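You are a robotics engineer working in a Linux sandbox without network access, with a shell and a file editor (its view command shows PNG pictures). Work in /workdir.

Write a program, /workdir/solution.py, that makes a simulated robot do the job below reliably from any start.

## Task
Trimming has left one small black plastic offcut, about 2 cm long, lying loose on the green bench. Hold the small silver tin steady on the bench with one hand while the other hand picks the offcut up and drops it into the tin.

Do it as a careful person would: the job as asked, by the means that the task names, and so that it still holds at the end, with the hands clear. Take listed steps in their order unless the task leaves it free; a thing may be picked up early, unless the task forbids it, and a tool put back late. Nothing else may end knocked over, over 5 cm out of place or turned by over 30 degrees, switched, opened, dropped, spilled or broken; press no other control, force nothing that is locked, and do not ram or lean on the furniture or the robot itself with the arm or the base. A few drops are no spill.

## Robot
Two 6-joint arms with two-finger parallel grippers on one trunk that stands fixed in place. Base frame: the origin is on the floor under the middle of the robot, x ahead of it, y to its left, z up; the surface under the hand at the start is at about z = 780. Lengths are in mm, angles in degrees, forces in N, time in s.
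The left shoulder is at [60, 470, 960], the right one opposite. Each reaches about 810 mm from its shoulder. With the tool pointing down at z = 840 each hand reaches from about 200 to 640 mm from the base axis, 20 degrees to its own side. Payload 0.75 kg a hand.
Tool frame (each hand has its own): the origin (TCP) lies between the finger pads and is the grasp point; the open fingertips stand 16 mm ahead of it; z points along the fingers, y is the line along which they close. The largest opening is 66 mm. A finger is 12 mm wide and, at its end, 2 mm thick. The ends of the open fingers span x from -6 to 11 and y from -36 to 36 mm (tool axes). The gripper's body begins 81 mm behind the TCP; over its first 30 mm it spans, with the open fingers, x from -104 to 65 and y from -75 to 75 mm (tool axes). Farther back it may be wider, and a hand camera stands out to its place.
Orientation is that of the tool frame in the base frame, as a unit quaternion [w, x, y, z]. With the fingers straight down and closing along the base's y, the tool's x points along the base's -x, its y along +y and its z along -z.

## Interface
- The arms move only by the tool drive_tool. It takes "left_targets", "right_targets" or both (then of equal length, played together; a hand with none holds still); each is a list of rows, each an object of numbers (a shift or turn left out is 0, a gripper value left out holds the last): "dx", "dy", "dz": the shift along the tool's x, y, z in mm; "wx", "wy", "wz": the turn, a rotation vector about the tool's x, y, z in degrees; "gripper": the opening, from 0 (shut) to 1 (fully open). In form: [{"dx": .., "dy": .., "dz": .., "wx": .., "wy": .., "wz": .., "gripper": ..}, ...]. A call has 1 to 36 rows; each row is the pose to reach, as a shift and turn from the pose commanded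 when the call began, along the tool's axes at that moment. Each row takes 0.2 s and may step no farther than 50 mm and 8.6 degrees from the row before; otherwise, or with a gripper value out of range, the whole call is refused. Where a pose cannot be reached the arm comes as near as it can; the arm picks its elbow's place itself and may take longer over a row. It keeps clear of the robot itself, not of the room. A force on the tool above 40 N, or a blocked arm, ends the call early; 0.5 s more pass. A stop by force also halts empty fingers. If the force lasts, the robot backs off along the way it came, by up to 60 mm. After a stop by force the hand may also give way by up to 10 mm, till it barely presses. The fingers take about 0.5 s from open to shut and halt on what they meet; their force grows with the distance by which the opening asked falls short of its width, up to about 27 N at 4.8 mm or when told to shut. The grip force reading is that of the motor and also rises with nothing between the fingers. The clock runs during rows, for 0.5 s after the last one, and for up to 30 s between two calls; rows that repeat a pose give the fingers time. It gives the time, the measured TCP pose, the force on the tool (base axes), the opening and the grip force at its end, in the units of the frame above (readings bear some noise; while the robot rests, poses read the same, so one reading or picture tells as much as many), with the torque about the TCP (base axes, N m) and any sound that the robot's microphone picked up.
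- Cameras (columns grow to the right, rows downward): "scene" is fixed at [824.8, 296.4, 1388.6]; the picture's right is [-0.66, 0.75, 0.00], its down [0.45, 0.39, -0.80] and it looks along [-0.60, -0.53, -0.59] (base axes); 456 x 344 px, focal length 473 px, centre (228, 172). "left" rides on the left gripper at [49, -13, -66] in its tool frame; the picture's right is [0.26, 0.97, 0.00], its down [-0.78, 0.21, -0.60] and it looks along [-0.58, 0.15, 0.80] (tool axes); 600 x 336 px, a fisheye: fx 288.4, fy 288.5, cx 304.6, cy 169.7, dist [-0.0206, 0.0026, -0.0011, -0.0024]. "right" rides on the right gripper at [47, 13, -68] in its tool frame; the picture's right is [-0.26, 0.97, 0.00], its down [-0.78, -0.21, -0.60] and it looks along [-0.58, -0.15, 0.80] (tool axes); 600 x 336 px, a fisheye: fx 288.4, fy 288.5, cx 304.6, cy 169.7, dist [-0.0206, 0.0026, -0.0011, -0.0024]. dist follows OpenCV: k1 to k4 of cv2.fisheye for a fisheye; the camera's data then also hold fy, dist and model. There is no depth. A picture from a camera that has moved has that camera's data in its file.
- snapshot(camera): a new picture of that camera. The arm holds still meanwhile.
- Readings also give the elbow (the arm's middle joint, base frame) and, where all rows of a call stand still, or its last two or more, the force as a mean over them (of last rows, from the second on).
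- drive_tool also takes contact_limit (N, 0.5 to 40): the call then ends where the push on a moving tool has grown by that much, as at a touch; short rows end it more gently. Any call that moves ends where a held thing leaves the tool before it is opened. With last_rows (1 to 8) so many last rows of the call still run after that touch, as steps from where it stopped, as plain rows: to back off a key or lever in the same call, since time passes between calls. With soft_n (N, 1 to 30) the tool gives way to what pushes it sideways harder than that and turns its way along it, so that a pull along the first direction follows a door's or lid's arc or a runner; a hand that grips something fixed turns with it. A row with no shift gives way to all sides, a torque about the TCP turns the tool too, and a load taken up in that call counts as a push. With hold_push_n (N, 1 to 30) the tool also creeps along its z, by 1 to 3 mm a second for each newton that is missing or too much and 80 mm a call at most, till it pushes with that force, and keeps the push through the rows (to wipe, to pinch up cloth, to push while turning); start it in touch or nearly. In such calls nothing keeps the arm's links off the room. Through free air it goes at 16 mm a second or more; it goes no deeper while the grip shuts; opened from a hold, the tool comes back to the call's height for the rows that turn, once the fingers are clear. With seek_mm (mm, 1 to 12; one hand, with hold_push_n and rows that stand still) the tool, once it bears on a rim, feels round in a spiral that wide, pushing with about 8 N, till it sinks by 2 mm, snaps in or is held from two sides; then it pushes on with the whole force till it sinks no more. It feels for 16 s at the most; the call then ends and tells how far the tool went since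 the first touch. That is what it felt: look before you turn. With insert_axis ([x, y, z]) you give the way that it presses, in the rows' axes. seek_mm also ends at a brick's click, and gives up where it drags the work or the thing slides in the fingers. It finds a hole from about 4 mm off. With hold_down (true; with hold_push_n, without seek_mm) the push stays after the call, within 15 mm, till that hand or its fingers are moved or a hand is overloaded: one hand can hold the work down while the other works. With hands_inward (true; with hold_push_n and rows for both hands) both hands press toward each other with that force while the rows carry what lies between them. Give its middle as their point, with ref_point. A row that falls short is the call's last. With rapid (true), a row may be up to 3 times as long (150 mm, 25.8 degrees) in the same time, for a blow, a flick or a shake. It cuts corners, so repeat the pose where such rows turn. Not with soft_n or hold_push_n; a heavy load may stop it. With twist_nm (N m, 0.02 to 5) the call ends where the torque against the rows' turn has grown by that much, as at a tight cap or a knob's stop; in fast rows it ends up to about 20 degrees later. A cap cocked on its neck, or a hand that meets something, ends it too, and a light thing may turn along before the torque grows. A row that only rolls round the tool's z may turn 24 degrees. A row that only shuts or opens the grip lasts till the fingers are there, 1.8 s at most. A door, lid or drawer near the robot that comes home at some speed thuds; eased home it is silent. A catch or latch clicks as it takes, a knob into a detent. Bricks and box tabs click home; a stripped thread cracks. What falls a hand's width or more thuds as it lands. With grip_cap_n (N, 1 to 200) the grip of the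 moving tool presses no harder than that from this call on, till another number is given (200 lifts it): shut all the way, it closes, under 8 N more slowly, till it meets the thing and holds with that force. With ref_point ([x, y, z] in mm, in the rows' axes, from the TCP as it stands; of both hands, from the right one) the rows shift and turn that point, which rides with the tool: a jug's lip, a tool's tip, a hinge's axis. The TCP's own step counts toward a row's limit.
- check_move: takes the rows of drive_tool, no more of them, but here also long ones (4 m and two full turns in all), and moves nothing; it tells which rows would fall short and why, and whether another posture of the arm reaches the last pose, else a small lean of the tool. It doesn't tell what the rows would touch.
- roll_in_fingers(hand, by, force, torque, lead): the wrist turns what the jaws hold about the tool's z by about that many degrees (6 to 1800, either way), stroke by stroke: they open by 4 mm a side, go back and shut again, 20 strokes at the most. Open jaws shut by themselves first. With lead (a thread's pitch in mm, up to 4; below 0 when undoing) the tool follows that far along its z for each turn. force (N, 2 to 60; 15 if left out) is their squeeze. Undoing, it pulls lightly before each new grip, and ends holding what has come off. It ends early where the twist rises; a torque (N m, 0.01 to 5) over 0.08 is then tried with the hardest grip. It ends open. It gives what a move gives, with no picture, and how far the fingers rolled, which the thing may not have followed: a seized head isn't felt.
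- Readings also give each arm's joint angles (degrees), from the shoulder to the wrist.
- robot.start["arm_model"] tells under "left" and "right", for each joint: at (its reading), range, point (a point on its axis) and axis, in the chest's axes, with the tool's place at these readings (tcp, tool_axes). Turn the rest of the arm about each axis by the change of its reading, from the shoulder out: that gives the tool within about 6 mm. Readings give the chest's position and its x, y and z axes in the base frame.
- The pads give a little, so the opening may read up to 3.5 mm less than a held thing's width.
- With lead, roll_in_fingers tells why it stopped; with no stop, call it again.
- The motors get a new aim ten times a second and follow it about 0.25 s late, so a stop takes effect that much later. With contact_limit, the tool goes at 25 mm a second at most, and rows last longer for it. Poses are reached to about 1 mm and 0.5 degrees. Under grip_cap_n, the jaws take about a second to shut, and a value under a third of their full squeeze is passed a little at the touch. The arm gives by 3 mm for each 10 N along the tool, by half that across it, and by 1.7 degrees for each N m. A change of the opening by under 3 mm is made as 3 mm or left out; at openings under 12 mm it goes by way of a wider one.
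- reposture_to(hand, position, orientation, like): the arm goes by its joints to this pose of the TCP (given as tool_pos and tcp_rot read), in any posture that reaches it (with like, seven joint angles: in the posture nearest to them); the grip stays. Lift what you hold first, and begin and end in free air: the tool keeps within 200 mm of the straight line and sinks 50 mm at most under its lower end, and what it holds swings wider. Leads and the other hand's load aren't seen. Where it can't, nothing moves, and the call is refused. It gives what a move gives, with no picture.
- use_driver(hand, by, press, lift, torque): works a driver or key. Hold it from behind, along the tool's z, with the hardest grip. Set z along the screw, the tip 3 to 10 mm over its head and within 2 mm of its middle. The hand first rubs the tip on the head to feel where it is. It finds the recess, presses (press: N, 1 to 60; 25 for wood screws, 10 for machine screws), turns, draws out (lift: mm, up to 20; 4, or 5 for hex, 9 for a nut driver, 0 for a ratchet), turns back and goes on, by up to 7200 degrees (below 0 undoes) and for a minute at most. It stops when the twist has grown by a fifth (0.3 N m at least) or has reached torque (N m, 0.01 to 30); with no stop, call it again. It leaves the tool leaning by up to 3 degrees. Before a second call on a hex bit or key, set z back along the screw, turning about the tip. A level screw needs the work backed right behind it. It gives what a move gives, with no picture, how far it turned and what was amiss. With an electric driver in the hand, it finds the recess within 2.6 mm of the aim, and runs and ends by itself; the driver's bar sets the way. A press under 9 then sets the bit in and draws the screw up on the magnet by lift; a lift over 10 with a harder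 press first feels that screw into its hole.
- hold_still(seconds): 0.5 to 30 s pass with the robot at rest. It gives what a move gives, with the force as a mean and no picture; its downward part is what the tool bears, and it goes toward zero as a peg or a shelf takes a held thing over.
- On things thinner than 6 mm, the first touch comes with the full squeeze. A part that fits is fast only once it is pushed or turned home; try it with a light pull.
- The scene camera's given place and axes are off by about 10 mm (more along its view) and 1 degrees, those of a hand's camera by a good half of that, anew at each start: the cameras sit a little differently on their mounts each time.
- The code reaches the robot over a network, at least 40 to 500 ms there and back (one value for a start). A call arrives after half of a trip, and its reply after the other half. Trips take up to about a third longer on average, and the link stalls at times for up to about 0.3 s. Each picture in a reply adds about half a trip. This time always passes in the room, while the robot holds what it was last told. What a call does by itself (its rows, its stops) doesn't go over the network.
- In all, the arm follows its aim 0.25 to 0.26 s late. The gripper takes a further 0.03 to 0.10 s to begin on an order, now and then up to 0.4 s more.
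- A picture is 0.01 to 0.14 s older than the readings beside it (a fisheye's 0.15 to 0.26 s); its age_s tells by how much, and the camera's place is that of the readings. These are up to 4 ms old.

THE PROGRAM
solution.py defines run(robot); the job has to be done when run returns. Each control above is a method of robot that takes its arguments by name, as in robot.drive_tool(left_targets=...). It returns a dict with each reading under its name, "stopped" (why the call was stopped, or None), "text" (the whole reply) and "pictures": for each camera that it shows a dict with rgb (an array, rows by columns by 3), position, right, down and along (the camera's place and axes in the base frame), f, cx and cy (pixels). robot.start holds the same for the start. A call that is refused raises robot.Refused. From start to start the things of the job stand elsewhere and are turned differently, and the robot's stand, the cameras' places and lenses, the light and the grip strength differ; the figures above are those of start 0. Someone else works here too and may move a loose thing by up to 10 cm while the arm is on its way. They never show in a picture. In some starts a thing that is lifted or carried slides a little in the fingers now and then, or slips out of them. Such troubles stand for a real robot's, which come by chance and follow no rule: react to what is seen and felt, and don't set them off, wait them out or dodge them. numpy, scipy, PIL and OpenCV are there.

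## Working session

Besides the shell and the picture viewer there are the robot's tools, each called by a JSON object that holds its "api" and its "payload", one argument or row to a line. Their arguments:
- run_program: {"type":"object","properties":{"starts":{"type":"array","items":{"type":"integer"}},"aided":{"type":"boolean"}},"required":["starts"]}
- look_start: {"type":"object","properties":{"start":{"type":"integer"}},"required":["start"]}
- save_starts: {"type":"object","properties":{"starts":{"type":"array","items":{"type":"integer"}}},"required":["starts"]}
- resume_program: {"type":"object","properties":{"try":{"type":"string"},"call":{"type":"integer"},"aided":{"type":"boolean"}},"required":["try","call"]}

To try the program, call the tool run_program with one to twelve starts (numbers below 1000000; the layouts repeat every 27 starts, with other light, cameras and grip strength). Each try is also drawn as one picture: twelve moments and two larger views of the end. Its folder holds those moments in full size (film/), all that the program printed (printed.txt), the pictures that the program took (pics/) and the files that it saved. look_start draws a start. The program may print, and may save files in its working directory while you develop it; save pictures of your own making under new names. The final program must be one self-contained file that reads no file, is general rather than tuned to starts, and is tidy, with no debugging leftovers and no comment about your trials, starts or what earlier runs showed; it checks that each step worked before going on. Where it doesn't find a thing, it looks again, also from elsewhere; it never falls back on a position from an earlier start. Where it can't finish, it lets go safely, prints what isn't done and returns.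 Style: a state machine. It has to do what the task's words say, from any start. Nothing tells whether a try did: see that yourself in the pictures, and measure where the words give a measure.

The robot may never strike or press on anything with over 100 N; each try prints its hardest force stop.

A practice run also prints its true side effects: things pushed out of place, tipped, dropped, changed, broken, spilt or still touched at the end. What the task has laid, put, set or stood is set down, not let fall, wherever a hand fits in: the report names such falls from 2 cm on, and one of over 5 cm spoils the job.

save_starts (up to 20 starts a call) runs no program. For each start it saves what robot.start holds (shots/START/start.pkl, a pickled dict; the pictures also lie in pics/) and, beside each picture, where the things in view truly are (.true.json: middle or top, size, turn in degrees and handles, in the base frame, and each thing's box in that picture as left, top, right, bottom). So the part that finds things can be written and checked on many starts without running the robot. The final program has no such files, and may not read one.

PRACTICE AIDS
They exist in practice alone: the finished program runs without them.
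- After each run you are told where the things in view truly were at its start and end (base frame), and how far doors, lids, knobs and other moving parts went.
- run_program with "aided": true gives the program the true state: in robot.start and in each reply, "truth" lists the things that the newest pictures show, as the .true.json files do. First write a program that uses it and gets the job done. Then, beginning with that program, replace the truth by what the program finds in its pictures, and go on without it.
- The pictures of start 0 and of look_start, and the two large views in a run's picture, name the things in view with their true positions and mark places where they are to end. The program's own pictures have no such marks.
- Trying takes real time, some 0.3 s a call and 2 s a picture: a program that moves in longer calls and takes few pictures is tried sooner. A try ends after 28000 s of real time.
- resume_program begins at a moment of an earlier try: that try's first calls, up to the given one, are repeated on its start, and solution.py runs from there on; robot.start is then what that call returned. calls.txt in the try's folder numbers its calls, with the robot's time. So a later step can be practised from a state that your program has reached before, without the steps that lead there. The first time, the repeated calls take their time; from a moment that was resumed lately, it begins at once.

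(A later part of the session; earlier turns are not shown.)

View /workdir/runs/010_start3/film.png

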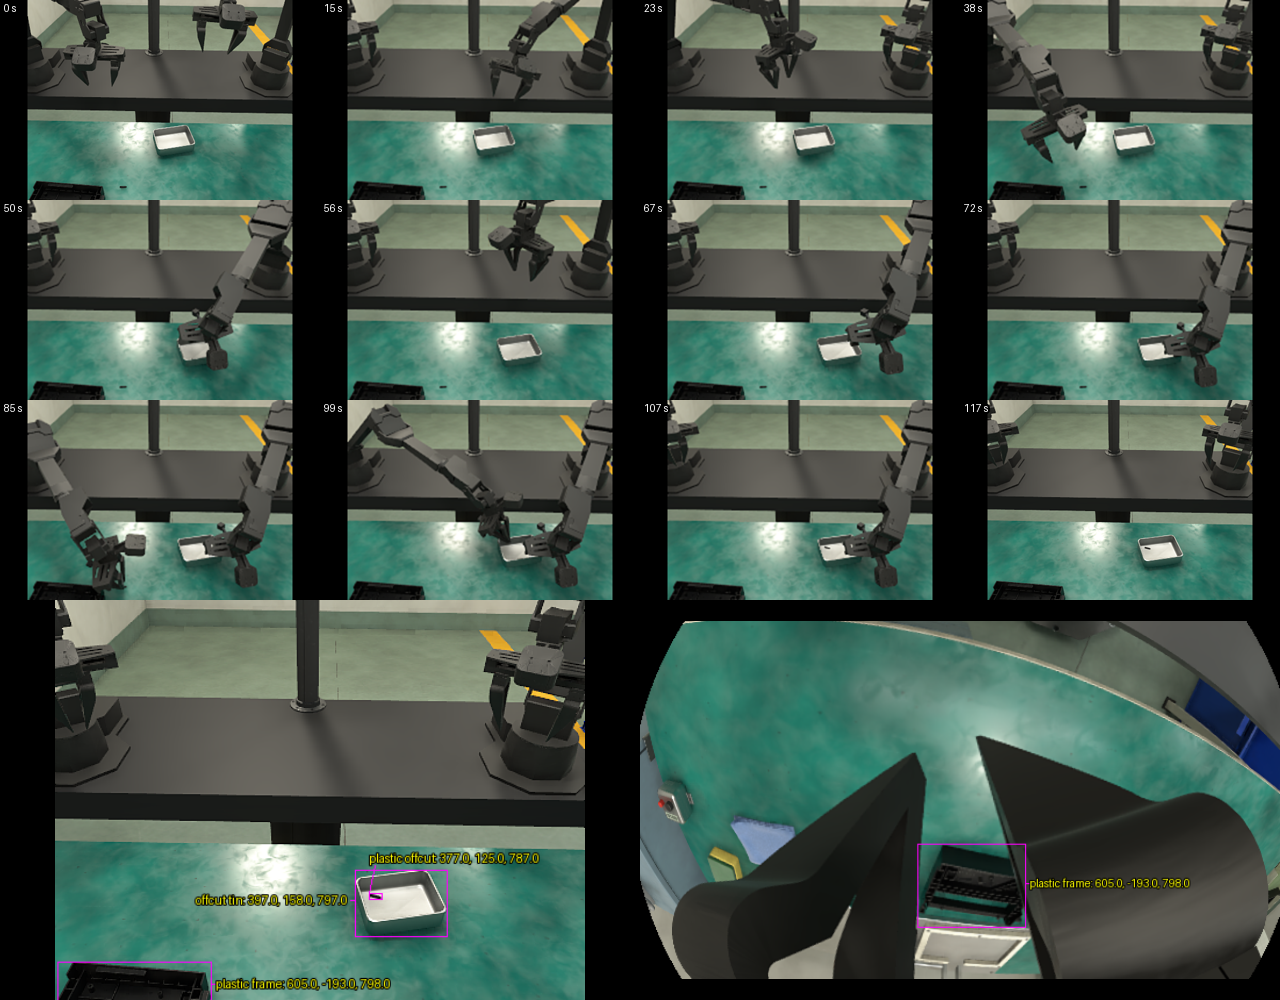

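```bash
cd /workdir && wc -l src/*.py && cat src/1_head.py src/2_see.py
```

```text
  113 src/1_head.py
  280 src/2_see.py
  174 src/3_arm.py
  143 src/4_rig.py
  123 src/5_plan.py
  287 src/6_job.py
   61 src/9_debug.py
 1181 total
"""Hold the tin with one hand while the other picks the offcut up and drops it in.

One hand pinches a wall of the tin and leans away from it. The other takes the
offcut off the bench with its fingertips and lets it go just over the tin's
floor. Which hand does what, and in which pose, is planned from the pictures.

The job needs about 2 mm of accuracy, so the robot first measures itself: each
hand camera's place from the fingers in its pictures, and each arm's joint
zeros from how the tin's rim looks. Moves make up for the joints' friction.

Lengths are in mm, angles in degrees, places in the base frame.
"""
from collections import namedtuple
from itertools import product

import cv2
import numpy as np
from scipy.ndimage import map_coordinates
from scipy.optimize import least_squares
from scipy.spatial.distance import cdist
from scipy.spatial.transform import Rotation

HANDS = ("left", "right")
UP = np.array([0.0, 0.0, 1.0])

# The bench and the things of the job.
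BENCH_Z = 780.0
AREA_X, AREA_Y = (190.0, 690.0), (-500.0, 500.0)  # the part of the bench that is searched
TIN_HALF = np.array([59.7, 44.7])  # half length and half width of the rim
TIN_CORNER = 12.0
RIM_Z = BENCH_Z + 34.0
OFFCUT_Z = BENCH_Z + 2.7
CLUTTER_Z = BENCH_Z + 40.0  # dark things on the bench are taken to be this tall
TALL_X = 700.0  # tall things stand beyond this

# The robot.
FULL_OPENING = 66.0
TIP = np.array([3.6, 0.0, 16.5])  # the middle of the fingers' ends, in the tool frame
TIP_HALF_WIDTH = 5.0
STAND_X, STAND_Z = 165.0, 835.0  # upper front edge of the robot's stand

Pose = namedtuple("Pose", "p axes")
Thing = namedtuple("Thing", "xy yaw score")


class Trouble(Exception):
    """A step went wrong; the job can go on from a safe pose."""


def turn(axis, degrees):
    c, s = np.cos(np.radians(degrees)), np.sin(np.radians(degrees))
    if axis == "x":
        return np.array([[1, 0, 0], [0, c, -s], [0, s, c]])
    if axis == "y":
        return np.array([[c, 0, s], [0, 1, 0], [-s, 0, c]])
    return np.array([[c, -s, 0], [s, c, 0], [0, 0, 1]])


def spin(rotation_vector):
    return Rotation.from_rotvec(rotation_vector, degrees=True).as_matrix()


def spin_between(a, b):
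    """The rotation vector from axes a to axes b, in a's axes."""
    return Rotation.from_matrix(a.T @ b).as_rotvec(degrees=True)


def facing(yaw, lean=0.0, roll=0.0):
    """Tool axes with the fingers down, then swung forward toward yaw by lean."""
    return turn("z", yaw) @ turn("y", 180.0 - lean) @ turn("z", roll)


def with_tip_at(point, axes):
    return Pose(point - axes @ TIP, axes)


def tip_of(pose):
    return pose.p + pose.axes @ TIP


def shifted(pose, shift):
    return Pose(pose.p + shift, pose.axes)


def backed_off(pose, distance):
    return shifted(pose, -distance * pose.axes[:, 2])


def at_height(xy, z):
    xy = np.asarray(xy, float)
    return np.concatenate([xy, np.full(xy.shape[:-1] + (1,), z)], -1)


def on_thing(thing, local):
    """Base-frame xy of points given in a thing's own axes."""
    return thing.xy + np.asarray(local) @ turn("z", thing.yaw)[:2, :2].T


def outside_tin(tin, xy):
    """Distance of points from the tin's outline, negative inside."""
    local = np.abs((xy - tin.xy) @ turn("z", tin.yaw)[:2, :2]) - TIN_HALF + TIN_CORNER
    return np.linalg.norm(np.maximum(local, 0), axis=-1) + np.minimum(local.max(-1), 0) - TIN_CORNER


def aligned(thing, earlier):
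    """A two-ended thing with the yaw that is nearest to its earlier one."""
    return thing._replace(yaw=earlier.yaw + (thing.yaw - earlier.yaw + 90) % 180 - 90)


def agree(a, b, distance, angle=90.0):
    return np.linalg.norm(a.xy - b.xy) < distance and abs(aligned(a, b).yaw - b.yaw) <= angle


# ---------------------------------------------------------------- seeing

def project(picture, points):
    """Pixels of points given in the camera's own axes."""
    x, y, z = np.moveaxis(points, -1, 0)
    radius = np.hypot(x, y) + 1e-9
    if "dist" in picture:
        angle = np.minimum(np.arctan2(radius, z), 1.4)
        scale = angle * np.polyval(np.r_[picture["dist"][::-1], 1.0], angle ** 2) / radius
    else:
        scale = 1.0 / np.maximum(z, 1e-3)
    return np.stack([picture["cx"] + picture["f"] * x * scale,
                     picture["cy"] + picture.get("fy", picture["f"]) * y * scale], -1)


def camera_pose(picture):
    axes = np.stack([picture["right"], picture["down"], picture["along"]], 1)
    return Pose(np.asarray(picture["position"], float), Rotation.from_matrix(axes).as_matrix())


def sample(image, pixels):
    return map_coordinates(image, [pixels[..., 1], pixels[..., 0]], order=1, mode="nearest")


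def grid(xs, ys, step):
    """Bench points whose array indices run along x, then y."""
    return np.stack(np.meshgrid(np.arange(*xs, step), np.arange(*ys, step), indexing="ij"), -1)


def steepest_rise(profiles, offsets):
    """Where each profile rises fastest, and whether that is a true peak."""
    slope = np.gradient(profiles, offsets, axis=1)
    best = slope.argmax(1)
    return offsets[best], np.where((best > 0) & (best < len(offsets) - 1), slope.max(1), 0.0)


class View:
    """A picture. One from a hand is placed by what is now known of that arm."""

    def __init__(self, picture, arm=None):
        self.picture, self.arm = picture, arm
        self.reading = arm.reading if arm else None
        self.rgb = picture["rgb"].astype(np.float32)

    @property
    def pose(self):
        return self.arm.camera(self.reading, self.arm.errors) if self.arm else camera_pose(self.picture)

    def rays(self, points):
        pose = self.pose
        return (points - pose.p) @ pose.axes

    def pixels(self, points):
        return project(self.picture, self.rays(points))

    def shows(self, pixels):
        height, width = self.rgb.shape[:2]
        return ((pixels >= 1) & (pixels <= [width - 2, height - 2])).all(-1)

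    def from_above(self, points, z):
        """The colours of a grid of points at height z; black where out of view."""
        pixels = self.pixels(at_height(points, z))
        colours = cv2.remap(self.rgb, pixels.astype(np.float32), None, cv2.INTER_LINEAR)
        return colours * self.shows(pixels)[..., None]


def finger_outline(opening):
    """Points and tangents of the fingertips' outline as the hand's own camera sees it."""
    corners = np.array([[14.0, 12.8, -10.0], [8.6, 1.7, 16.5], [8.6, 0.0, 16.5],
                        [-1.3, 0.0, 16.5], [-10.4, 2.4, -10.0]]) + [0, opening / 2, 0]
    points, tangents, sides = [], [], []
    for side in (-1, 1):
        line = corners * [1, side, 1]
        for a, b, count in zip(line, line[1:], (12, 1, 8, 12)):
            points += [a + (b - a) * (i + 0.5) / count for i in range(count)]
            tangents += [(b - a) / np.linalg.norm(b - a)] * count
            sides += [side] * count
    return np.array(points), np.array(tangents), np.array(sides)


def fit_mount(pictures, given, opening):
    """The camera's true pose in the tool frame, from where its pictures show the fingers.

    The fingers stay dark in every picture while the background changes, so the
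    brightest value of each pixel gives their clean silhouette. Returns the pose
    and the share of the outline that fits.
    """
    lens = pictures[0]
    bright = np.max([p["rgb"].max(2) for p in pictures], 0).astype(np.float32)
    points, tangents, sides = finger_outline(opening)

    def mount(error):
        return Pose(given.p + given.axes @ error[:3], given.axes @ spin(error[3:]))

    def pixels(error, where=points):
        pose = mount(error)
        return project(lens, (where - pose.p) @ pose.axes)

    def normals(error):
        along = pixels(error, points + 0.1 * tangents) - pixels(error)
        along /= np.linalg.norm(along, axis=1, keepdims=True)
        return along[:, ::-1] * [-1, 1] * sides[:, None]

    across, depth = np.arange(-18.0, 18.1, 1.5), np.arange(-32.0, 32.1, 2.0)
    shifts = np.array(list(product(across, across, depth)))
    tried = project(lens, (points - given.p) @ given.axes - shifts[:, None])
    level = np.log(cv2.GaussianBlur(bright, (0, 0), 1.5) + 10)
    out = 4 * normals(np.zeros(6))
    contrast = np.clip(sample(level, tried + out) - sample(level, tried - out), -0.5, 0.7)
    error = np.r_[shifts[contrast.mean(1).argmax()], 0.0, 0.0, 0.0]

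    smooth = cv2.GaussianBlur(bright, (0, 0), 0.7)
    for reach in (7, 4, 3):
        here, out = pixels(error), normals(error)
        offsets = np.arange(-reach, reach + 0.01, 0.25)
        found, slope = steepest_rise(sample(smooth, here[:, None] + offsets[:, None] * out[:, None]), offsets)
        edges, good = here + found[:, None] * out, slope > 5

        def misfit(e):
            return ((pixels(e) - edges) * out).sum(1)[good]

        error = least_squares(lambda e: np.r_[misfit(e), e / [6, 6, 12, 0.5, 0.5, 0.5]],
                              error, loss="soft_l1").x
    return mount(error), (np.abs(misfit(error)) < 1.2).sum() / len(points)


def guess_tin(view, near=None):
    """The best match for a bright rim round a grey inside, near a place or anywhere."""
    step = 2.0
    if near is None:
        points = grid((AREA_X[0] - 40, AREA_X[1] + 20), AREA_Y, step)
    else:
        points = near + grid((-200, 200), (-200, 200), step)
    red, green, _ = cv2.split(view.from_above(points, RIM_Z))
    grey = np.clip((red / (green + 1) - 0.72) / 0.12, 0, 1) * np.clip((red - 50) / 30, 0, 1)
    rim = cv2.dilate(red, np.ones((3, 3), np.uint8))

    def moved(image, shift):
        matrix = np.array([[1, 0, -shift[1] / step], [0, 1, -shift[0] / step]])
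        return cv2.warpAffine(image, matrix, image.shape[::-1])

    def mean_over(image, corners):
        kernel = np.zeros((81, 81), np.float32)
        cv2.fillConvexPoly(kernel, np.round(np.asarray(corners)[:, ::-1] / step + 40).astype(np.int32), 1.0)
        return cv2.filter2D(image, -1, kernel / kernel.sum(), borderType=cv2.BORDER_CONSTANT)

    best = Thing(np.zeros(2), 0.0, -1.0)
    for yaw in np.arange(0.0, 180.0, 6.0):
        axes, edge = turn("z", yaw)[:2, :2], 0.0
        for axis, sign in product((0, 1), (-1, 1)):
            normal = sign * axes[:, axis]
            drop = np.clip((rim - moved(red, 5.5 * normal) - 18) / 30, 0, 1) * np.clip((rim - 70) / 30, 0, 1)
            drop *= moved(green, 7 * normal) > 1
            middle = normal * (TIN_HALF[axis] - 1.5)
            half = axes[:, 1 - axis] * (TIN_HALF[1 - axis] - TIN_CORNER)
            edge = edge + mean_over(drop, [middle - half, middle + half]) / 4
        inside = (TIN_HALF - 5) * np.array([[1, 1], [1, -1], [-1, -1], [-1, 1]]) @ axes.T
        score = np.sqrt(np.maximum(edge * mean_over(grey, inside), 0))
        cell = np.unravel_index(score.argmax(), score.shape)
        if score[cell] > best.score:
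            best = Thing(points[cell], yaw, float(score[cell]))
    return best


def trace_wall(view, tin, normal, reach):
    """The outer edge of one wall's rim, near where it is expected: two points on it, or None."""
    along, step = normal[::-1], 0.25
    span = abs(along @ TIN_HALF) - TIN_CORNER - 2
    places = np.arange(-span, span + 0.1, 2.0)
    depths = np.arange(-reach - 3, reach + 26, step)

    def point(place, depth):
        local = normal * TIN_HALF + np.multiply.outer(place, along) - np.multiply.outer(depth, normal)
        return at_height(on_thing(tin, local), RIM_Z)

    pixels = view.pixels(point(*np.meshgrid(places, depths, indexing="ij")))
    level = sample(cv2.GaussianBlur(view.rgb[..., 0], (0, 0), 0.6), pixels)
    shown = view.shows(pixels)

    def at(offset):
        return np.roll(level, -int(offset / step), axis=1)

    # From outside in: the bench, the bright rim, the wall's grey inner face if it shows, the bright floor.
    to_wall = point(0.0, 0.0) - view.pose.p
    slant = (to_wall[:2] @ (on_thing(tin, normal) - tin.xy)) / -to_wall[2]
    floor = 6 + 24 * slant
    face = at(min((2.5 + floor) / 2, 5.5))
    response = np.clip((at(1.25) - at(-2.0)) / 70, 0, 1) * np.clip(at(1.25) / 150, 0, 1)
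    if floor > 3.5:
        response += np.clip((at(1.25) - face) / 40, 0, 1)
    if 3.5 < floor < 20:
        response += 0.7 * np.clip((at(1.1 * floor + 2.5) - face) / 60, 0, 1)
    response *= shown

    ends = np.array([(a, b) for a, b in product(np.arange(-reach, reach + 0.1, 0.5), repeat=2)
                     if abs(a - b) < 0.3 * span])
    lines = ends[:, :1] + (ends[:, 1:] - ends[:, :1]) * np.linspace(0, 1, len(places))
    cells = np.round((lines - depths[0]) / step).astype(int)
    rows = np.arange(len(places))
    line = cells[response[rows, cells].mean(1).argmax()]

    near = np.arange(-10, 11)
    found, slope = steepest_rise(level[rows[:, None], line[:, None] + near], near * step)
    edges = depths[line] + found
    good = (slope > 8) & (response[rows, line] > 0.4) & shown[rows[:, None], line[:, None] + near].all(1)
    for tolerance in (1.5, 0.9, 0.7):
        if good.sum() < 10:
            return None
        fit = np.polyfit(places[good], edges[good], 1)
        good &= np.abs(np.polyval(fit, places) - edges) < tolerance
    if good.sum() < 10:
        return None
    two = np.percentile(places[good], [15, 85])
    return point(two, np.polyval(fit, two))


Sighting = namedtuple("Sighting", "view guess rays normals weights")


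def sight_tin(view, guess, reach=13.0, walls=3):
    """The rays to the rim of a tin near the guess, if at least so many walls show."""
    points, normals = [], []
    for normal in ([1.0, 0.0], [-1.0, 0.0], [0.0, 1.0], [0.0, -1.0]):
        ends = trace_wall(view, guess, np.array(normal), reach)
        if ends is not None:
            points += list(ends)
            normals += [normal] * 2
    if len(points) < 2 * walls or np.linalg.matrix_rank(normals) < 2:
        return None
    points, normals = np.array(points), np.array(normals)
    across = at_height(on_thing(guess, normals) - guess.xy, 0.0)
    pixels_per_mm = np.linalg.norm(view.pixels(points + across) - view.pixels(points), axis=1)
    return Sighting(view, guess, view.rays(points), normals, 1 / np.hypot(0.4 / pixels_per_mm, 0.3))


def find_offcuts(view, tin):
    """Small dark bars that lie by themselves on the bench or in the tin, the likeliest first."""
    points = grid(AREA_X, AREA_Y, 1.0)
    colours = cv2.GaussianBlur(view.from_above(points, OFFCUT_Z), (0, 0), 0.7)
    level = colours[..., 1]
    ground = cv2.morphologyEx(level, cv2.MORPH_CLOSE, cv2.getStructuringElement(cv2.MORPH_ELLIPSE, (17, 17)))
    ratio = (level + 1) / (ground + 1)
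    count, labels, boxes, _ = cv2.connectedComponentsWithStats(((ratio < 0.68) & (ground > 45)).astype(np.uint8))
    found = []
    for label in range(1, count):
        left, top, width, height, area = boxes[label]
        if area < 20 or max(width, height) > 36:
            continue
        window = np.s_[max(top - 10, 0):top + height + 10, max(left - 10, 0):left + width + 10]
        blob = labels[window] == label
        darkness = np.percentile(ratio[window][blob], 15)
        core = blob & (ratio[window] < (1 + darkness) / 2)
        xy = points[window][core]
        spread, axes = np.linalg.eigh(np.cov(xy.T))
        thickness, length = np.sqrt(12 * np.maximum(spread, 0))
        distance = cv2.distanceTransform((~blob).astype(np.uint8), cv2.DIST_L2, 3)
        ring = colours[window][(distance > 3) & (distance < 9)]
        alone = np.mean(ring[:, 1] > 1.25 * np.median(level[window][core]) + 6)
        green = np.mean(ring[:, 1] > 1.04 * ring[:, 0])
        in_tin = tin is not None and outside_tin(tin, xy.mean(0)) < 0
        likeness = np.exp(-((length - 18.5) / 7) ** 2 - ((thickness - 6) / 4.5) ** 2)
        if alone > 0.9 and (in_tin or green > 0.4) and likeness > 0.3 and length > 1.5 * thickness:
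            yaw = np.degrees(np.arctan2(axes[1, 1], axes[0, 1]))
            found.append(Thing(xy.mean(0), yaw, likeness * min(1.0, (1 - darkness) / 0.55)))
    return sorted(found, key=lambda thing: -thing.score)


def clutter_distances(views, tin, offcut):
    """A function giving the distance from bench points to the nearest one not seen to be bare."""
    step = 2.0
    points = grid((AREA_X[0] - 60, AREA_X[1] + 100), AREA_Y, step)
    bare = (outside_tin(tin, points) < 4) | (np.linalg.norm(points - offcut.xy, axis=-1) < 15)
    for view in views:
        red, green, _ = cv2.split(view.from_above(points, BENCH_Z))
        bare |= ((green > 1.15 * red + 8) & (green > 55)) | (green > 135)
    bare = cv2.medianBlur(bare.astype(np.uint8), 3)
    distances = step * cv2.distanceTransform(bare, cv2.DIST_L2, 5)
    return lambda xy: sample(distances, (xy - points[0, 0])[..., ::-1] / step)
```

```bash
cd /workdir && cat src/3_arm.py src/4_rig.py
```

```text
# ---------------------------------------------------------------- the arms

# Balls (x, y, z, radius; tool frame) that cover one finger, from its inner face on, and the hand.
FINGER_BALLS = np.array([[3.5, 1.5, 12, 4.5], [3, 4, 2, 7.5], [2, 7.5, -12, 11.5],
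                         [2, 15, -33, 18], [2, 20, -60, 22]])
HAND_BALLS = np.array([[x, side * y, -98, 24] for side in (-1, 1)
                       for x, y in ((-14, 56), (14, 56), (-18, 20), (18, 20))]
                      + [[-80, 0, -105, 32], [-45, 0, -110, 24], [50, -12, -76, 20], [50, 12, -76, 20],
                         [0, 0, -135, 34], [0, 0, -170, 40], [0, 0, -200, 40]])
FINGERS, BODY = np.s_[:2 * len(FINGER_BALLS)], np.s_[2 * len(FINGER_BALLS):]


class Arm:
    """One arm's geometry, its measured errors and its state.

    Its joints here are: azimuth, upper arm's rise, elbow, forearm roll, wrist pitch, tool roll.
    """

    LOWEST = np.array([-120.0, 13.0, -150.0, -100.0, 15.0, -160.0])
    HIGHEST = np.array([120.0, 150.0, -22.0, 100.0, 118.0, 160.0])
    WRIST_TO_TOOL = turn("y", 90.0)

    def __init__(self, name, start):
        self.name, self.side = name, 1 if name == "left" else -1
        model = start["arm_model"][name]
        points = np.array(model["point"] + [model["tcp"]]) + start["chest position"]
        self.shoulder = points[1]
        self.upper, self.fore, self.hand = np.linalg.norm(np.diff(points[[1, 3, 5, 7]], axis=0), axis=1)
        self.errors = np.zeros(9)  # six joint zeros, and a turn of the camera about the fingertips
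        self.read(start)
        self.aim = self.reading
        # How far friction leaves each joint from its aim when it turns down, and up.
        self.lag = np.array([[0.14, 0.6, 0.55, 0.1, 0.25, 0.1], [-0.14, -1.5, -0.25, -0.1, -0.25, -0.1]])
        tool, camera = self.forward(self.reading), camera_pose(start["pictures"][name])
        self.given_mount = Pose(tool.axes.T @ (camera.p - tool.p), tool.axes.T @ camera.axes)
        self.mount, self.mount_fit = self.given_mount, 0.0
        self.finger_pictures = [start["pictures"][name]] if self.wide_open else []
        self.rest = Pose(np.array([250.0, 330.0 * self.side, 1020.0]), facing(-30.0 * self.side))

    def read(self, reply):
        w, x, y, z = reply[self.name + "_tcp_rot"]
        axes = Rotation.from_quat([x, y, z, w]).as_matrix()
        self.reading = self.inverse(Pose(np.array(reply[self.name + "_tool_pos"]), axes))
        self.opening = reply[self.name + "_width"]

    @property
    def wide_open(self):
        return self.opening > FULL_OPENING - 1

    @property
    def parked(self):
        return np.linalg.norm(self.pose.p - self.rest.p) < 60

    @property
    def joints(self):
        return self.reading + self.errors[:6]

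    @property
    def pose(self):
        return self.forward(self.joints)

    def elbow(self, joints):
        return self.shoulder + self.upper * (turn("z", joints[0]) @ turn("y", -joints[1]))[:, 0]

    def forward(self, joints):
        forearm = turn("z", joints[0]) @ turn("y", -joints[1] - joints[2])
        axes = forearm @ turn("x", joints[3]) @ turn("y", joints[4]) @ turn("x", joints[5]) @ self.WRIST_TO_TOOL
        return Pose(self.elbow(joints) + self.fore * forearm[:, 0] + self.hand * axes[:, 2], axes)

    def inverse(self, pose):
        wrist = pose.p - self.hand * pose.axes[:, 2] - self.shoulder
        out, distance = np.hypot(*wrist[:2]), np.linalg.norm(wrist)
        bend = (self.upper ** 2 + distance ** 2 - self.fore ** 2) / (2 * self.upper * distance)
        upper = np.arctan2(wrist[2], out) + np.arccos(np.clip(bend, -1, 1))
        fore = np.arctan2(wrist[2] - self.upper * np.sin(upper), out - self.upper * np.cos(upper))
        azimuth, upper, fore = np.degrees([np.arctan2(wrist[1], wrist[0]), upper, fore])
        m = (turn("z", azimuth) @ turn("y", -fore)).T @ pose.axes @ self.WRIST_TO_TOOL.T
        hand = np.arctan2([m[1, 0], np.hypot(m[1, 0], m[2, 0]), m[0, 1]], [-m[2, 0], m[0, 0], m[0, 2]])
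        return np.r_[azimuth, upper, fore - upper, np.degrees(hand)]

    def reaches(self, *poses):
        joints = np.array([self.inverse(pose) for pose in poses])
        return bool(((joints > self.LOWEST) & (joints < self.HIGHEST)).all())

    def strain(self, pose):
        """A cost for poses near the joints' limits or with the forearm rolled far."""
        joints = self.inverse(pose)
        slack = np.minimum(joints - self.LOWEST, self.HIGHEST - joints)
        return np.maximum(12 - slack, 0).sum() + 0.08 * abs(joints[3]) + 0.03 * abs(joints[5])

    def bearing(self, xy):
        return np.degrees(np.arctan2(xy[1] - self.shoulder[1], xy[0] - self.shoulder[0]))

    def camera(self, reading, errors):
        tool, twist = self.forward(reading + errors[:6]), spin(errors[6:])
        return Pose(tool.p + tool.axes @ (TIP + twist @ (self.mount.p - TIP)), tool.axes @ twist @ self.mount.axes)

    def balls(self, pose, opening):
        """Balls that cover the fingers, the hand and the forearm at a pose."""
        finger = FINGER_BALLS + [0, opening / 2, 0, 0]
        balls = np.vstack([finger, finger * [1, -1, 1, 1], HAND_BALLS])
        balls[:, :3] = pose.p + balls[:, :3] @ pose.axes.T
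        forearm = np.linspace(self.elbow(self.inverse(pose)), pose.p - self.hand * pose.axes[:, 2], 7)[:-1]
        return np.vstack([balls, np.c_[forearm, np.full(len(forearm), 36.0)]])

    def aims_along(self, path):
        """Aims that lead each joint by its lag, and the way that each joint turns last."""
        aims, aim, expected, way = [], self.aim, self.reading, np.zeros(6)
        for joints in np.asarray(path) - self.errors[:6]:
            turns = np.abs(joints - expected) > 0.04
            way = np.where(turns, np.sign(joints - expected), way)
            expected = np.where(turns, joints, expected)
            new = np.where(turns, joints - np.where(way > 0, self.lag[1], self.lag[0]), aim)
            aims += self.steps(aim, new, 42.0, 7.5)
            aim = new
        return aims, way

    def learn_lag(self, way):
        surprise = self.reading - self.aim - np.where(way > 0, self.lag[1], self.lag[0])
        for row, sign in enumerate((-1, 1)):
            share = np.where(way == sign, 0.75, 0.15) * (way != 0)
            self.lag[row] += share * np.clip(surprise, -1.5, 1.5)

    def steps(self, start, end, length, angle):
        """Joint values from start (left out) to end, in tool steps within a length and an angle."""
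        poses = [self.forward(joints) for joints in np.linspace(start, end, 7)]
        longest = max(max(np.linalg.norm(b.p - a.p) / length, np.linalg.norm(spin_between(a.axes, b.axes)) / angle)
                      for a, b in zip(poses, poses[1:]))
        return list(np.linspace(start, end, max(int(np.ceil(6 * longest)), 1) + 1)[1:])


def calibrate(arms, sightings):
    """Solve for the arms' errors from sightings of the tin; returns the tin at the last one.

    The tin lies flat and has a known size. It is taken to have stayed in place
    from one sighting to the next, unless the pictures tell against that. The
    score returned is the last sighting's misfit, in standard deviations.
    """
    first_tin = 9 * len(arms)
    spread = np.tile([1.5, 1.5, 1.5, 3.0, 2.0, 3.0, 0.4, 0.4, 0.4], len(arms))
    size = first_tin + 3 * len(sightings)
    guesses = np.concatenate([np.r_[s.guess.xy, s.guess.yaw] for s in sightings])

    def misfit(x, index):
        sighting, column = sightings[index], 9 * arms.index(sightings[index].view.arm)
        camera = sighting.view.arm.camera(sighting.view.reading, x[column:column + 9])
        rays = sighting.rays @ camera.axes.T
        xy = camera.p[:2] + rays[:, :2] * (RIM_Z - camera.p[2]) / rays[:, 2:]
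        tin = x[first_tin + 3 * index:][:3]
        local = (xy - tin[:2]) @ turn("z", tin[2])[:2, :2] - sighting.normals * TIN_HALF
        return (local * sighting.normals).sum(1) * sighting.weights

    def residuals(x, links):
        seen = np.concatenate([misfit(x, index) for index in range(len(sightings))])
        seen = 2 * np.sign(seen) * np.sqrt(np.log1p((seen / 2) ** 2))
        return np.r_[seen, x[:first_tin] / spread, (x[first_tin:] - guesses) / 60, links @ x / 0.2]

    links = np.zeros((0, size))
    free = least_squares(residuals, np.r_[np.concatenate([arm.errors for arm in arms]), guesses],
                         args=(links,), method="lm", ftol=1e-4)
    x, covariance = free.x, np.linalg.inv(free.jac.T @ free.jac)
    for column in range(size - 3, first_tin, -3):
        link = np.eye(3, size, column) - np.eye(3, size, column - 3)
        doubt = np.linalg.inv(link @ covariance @ link.T + 0.5 ** 2 * np.eye(3))
        if (link @ x) @ doubt @ (link @ x) < 22:
            gain = covariance @ link.T @ doubt
            x, covariance = x - gain @ link @ x, covariance - gain @ link @ covariance
            links = np.vstack([links, link])
    x = least_squares(residuals, x, args=(links,), method="lm", ftol=1e-4).x
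    for index, arm in enumerate(arms):
        arm.errors = x[9 * index:9 * index + 9]
    return Thing(x[-3:-1], x[-1], np.abs(misfit(x, len(sightings) - 1)).max())


# ---------------------------------------------------------------- moving

def room_gaps(balls):
    """How far balls stay from the things on the bench, the robot's stand and the tall things."""
    x, _, z, radius = balls.T
    stand = np.hypot(np.maximum(x - STAND_X, 0), np.maximum(z - STAND_Z, 0))
    return (np.array([z - CLUTTER_Z, stand, TALL_X - x]) - radius).min(1)


def ball_gaps(a, b):
    return cdist(a[:, :3], b[:, :3]) - a[:, 3:] - b[:, 3]


class Rig:
    """Moves the arms and takes the pictures."""

    ROWS_PER_CALL = 20
    WANTED_GAPS = np.array([10.0, 15.0, 0.0, 40.0])  # the room's three, and to the other arm

    def __init__(self, robot):
        self.robot = robot
        self.arms = [Arm(name, robot.start) for name in HANDS]

    def other(self, arm):
        return self.arms[1 - self.arms.index(arm)]

    def snap(self, arm=None):
        camera = arm.name if arm else "scene"
        return View(self.robot.snapshot(camera=camera)["pictures"][camera], arm)

    def drive(self, arm, aims, opening=None, **options):
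        for first in range(0, len(aims), self.ROWS_PER_CALL):
            part, start, rows = aims[first:first + self.ROWS_PER_CALL], arm.forward(arm.aim), []
            for pose in map(arm.forward, part):
                change = np.r_[start.axes.T @ (pose.p - start.p), spin_between(start.axes, pose.axes)]
                rows.append(dict(zip(("dx", "dy", "dz", "wx", "wy", "wz"), change.tolist())))
                if opening is not None:
                    rows[-1]["gripper"] = float(opening / FULL_OPENING)
            reply = self.robot.drive_tool(**{arm.name + "_targets": rows}, **options)
            for each in self.arms:
                each.read(reply)
            arm.aim = arm.reading if reply["stopped"] else part[-1]
            if reply["stopped"]:
                raise Trouble(reply["stopped"])

    def open(self, arm, opening):
        self.drive(arm, [arm.aim] * 3, opening)

    def shut(self, arm, force):
        self.drive(arm, [arm.aim] * 6, 0.0, grip_cap_n=force)

    def follow(self, arm, path, opening=None, learn=False):
        aims, way = arm.aims_along(path)
        self.drive(arm, aims + aims[-1:], opening)
        if learn:
            arm.learn_lag(way)

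    def line(self, arm, goal, step=20.0, learn=True):
        """Go straight to a pose; returns by how much the fingertips miss it."""
        start = arm.pose
        shift, swing = goal.p - start.p, spin_between(start.axes, goal.axes)
        count = int(max(np.linalg.norm(shift) / step, np.linalg.norm(swing) / 6)) + 1
        self.follow(arm, [arm.inverse(Pose(start.p + share * shift, start.axes @ spin(share * swing)))
                          for share in np.arange(1, count + 1) / count], learn=learn)
        return tip_of(arm.pose) - tip_of(goal)

    def settle(self, arm, goal, tolerance):
        """Go slowly to a pose and correct till the fingertips are there; their height matters less."""
        for _ in range(4):
            miss = np.linalg.norm(self.line(arm, goal, 8.0) * [1, 1, 0.35])
            if miss < tolerance:
                return
        if miss > tolerance + 2.5:
            raise Trouble(f"the {arm.name} hand does not get to its place")

    def touch_down(self, arm, goal):
        """Lower the fingertips till they stall, which has to be on the bench."""
        height = np.inf
        for depth in (3.0, 6.0, 9.0):
            before, height = height, self.line(arm, shifted(goal, -depth * UP), 3.0, learn=False)[2] - depth
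            if before - height < 1.0 and abs(height) < 3.5:
                return
        raise Trouble("the fingertips did not meet the bench where they should")

    def gaps(self, arm, pose):
        other = self.other(arm)
        balls = arm.balls(pose, arm.opening)
        return np.r_[room_gaps(balls), ball_gaps(balls, other.balls(other.pose, other.opening)).min()]

    def rise(self, arm):
        """Lift a hand straight out from among the things on the bench."""
        for _ in range(3):
            lack = self.WANTED_GAPS[0] - self.gaps(arm, arm.pose)[0]
            if lack > 3:
                self.line(arm, shifted(arm.pose, (lack + 5) * UP), 12.0)

    def route(self, arm, goal):
        """The joint values along the shortest way to a pose that keeps clear of everything."""
        need = np.min([self.WANTED_GAPS, self.gaps(arm, arm.pose), self.gaps(arm, goal)], 0)
        other = backed_off(self.other(arm).pose, 100.0).p

        def ways_out(pose):
            away = at_height((backed_off(pose, 100.0).p - other)[:2], 0.0)
            away /= np.linalg.norm(away)
            shifts = [30 * UP, 90 * UP, -90 * pose.axes[:, 2], 90 * away + 20 * UP]
            return [[]] + [[via] for via in (shifted(pose, shift) for shift in shifts) if arm.reaches(via)]

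        paths = []
        for leave, middle, arrive in product(ways_out(arm.pose), ([], [arm.rest]), ways_out(goal)):
            corners = [arm.joints] + [arm.inverse(pose) for pose in leave + middle + arrive + [goal]]
            paths.append([joints for a, b in zip(corners, corners[1:]) for joints in arm.steps(a, b, 35.0, 6.5)])
        lacks = []
        for path in sorted(paths, key=len):
            lacks.append((max((need - self.gaps(arm, arm.forward(joints))).max() for joints in path), path))
            if lacks[-1][0] < 3:
                break
        lack, path = min(lacks, key=lambda entry: entry[0])
        if lack > 8:
            raise Trouble(f"the {arm.name} hand has no clear way")
        return path

    def travel(self, arm, goal, opening=None):
        self.rise(arm)
        self.follow(arm, self.route(arm, goal), opening)
        if np.linalg.norm(arm.pose.p - goal.p) > 30:
            raise Trouble(f"the {arm.name} hand fell short")

    def park(self, arm):
        if not arm.parked:
            self.travel(arm, arm.rest)

    def viewpoint(self, arm, target, distance, lean, roll=0.0):
        """A pose for a picture of a point, as near to the wished lean and roll as the arm allows."""
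        ray = np.array([-np.sin(np.radians(22.0)), 0.0, np.cos(np.radians(22.0))])
        wishes = product(np.arange(lean, 61.0, 10.0), (0.0, -30.0, 30.0, -60.0, 60.0), (0.0, 60.0))
        for tilt, swing, farther in sorted(wishes, key=lambda wish: wish[0] + abs(wish[1]) / 2 + wish[2] / 3):
            axes = facing(arm.bearing(target) + swing, tilt, roll)
            pose = Pose(target - axes @ (arm.given_mount.p * [1, 0, 1] + (distance + farther) * ray), axes)
            if arm.reaches(pose) and (self.gaps(arm, pose) > self.WANTED_GAPS + [25, 10, 0, 10]).all():
                return pose
        return None
```

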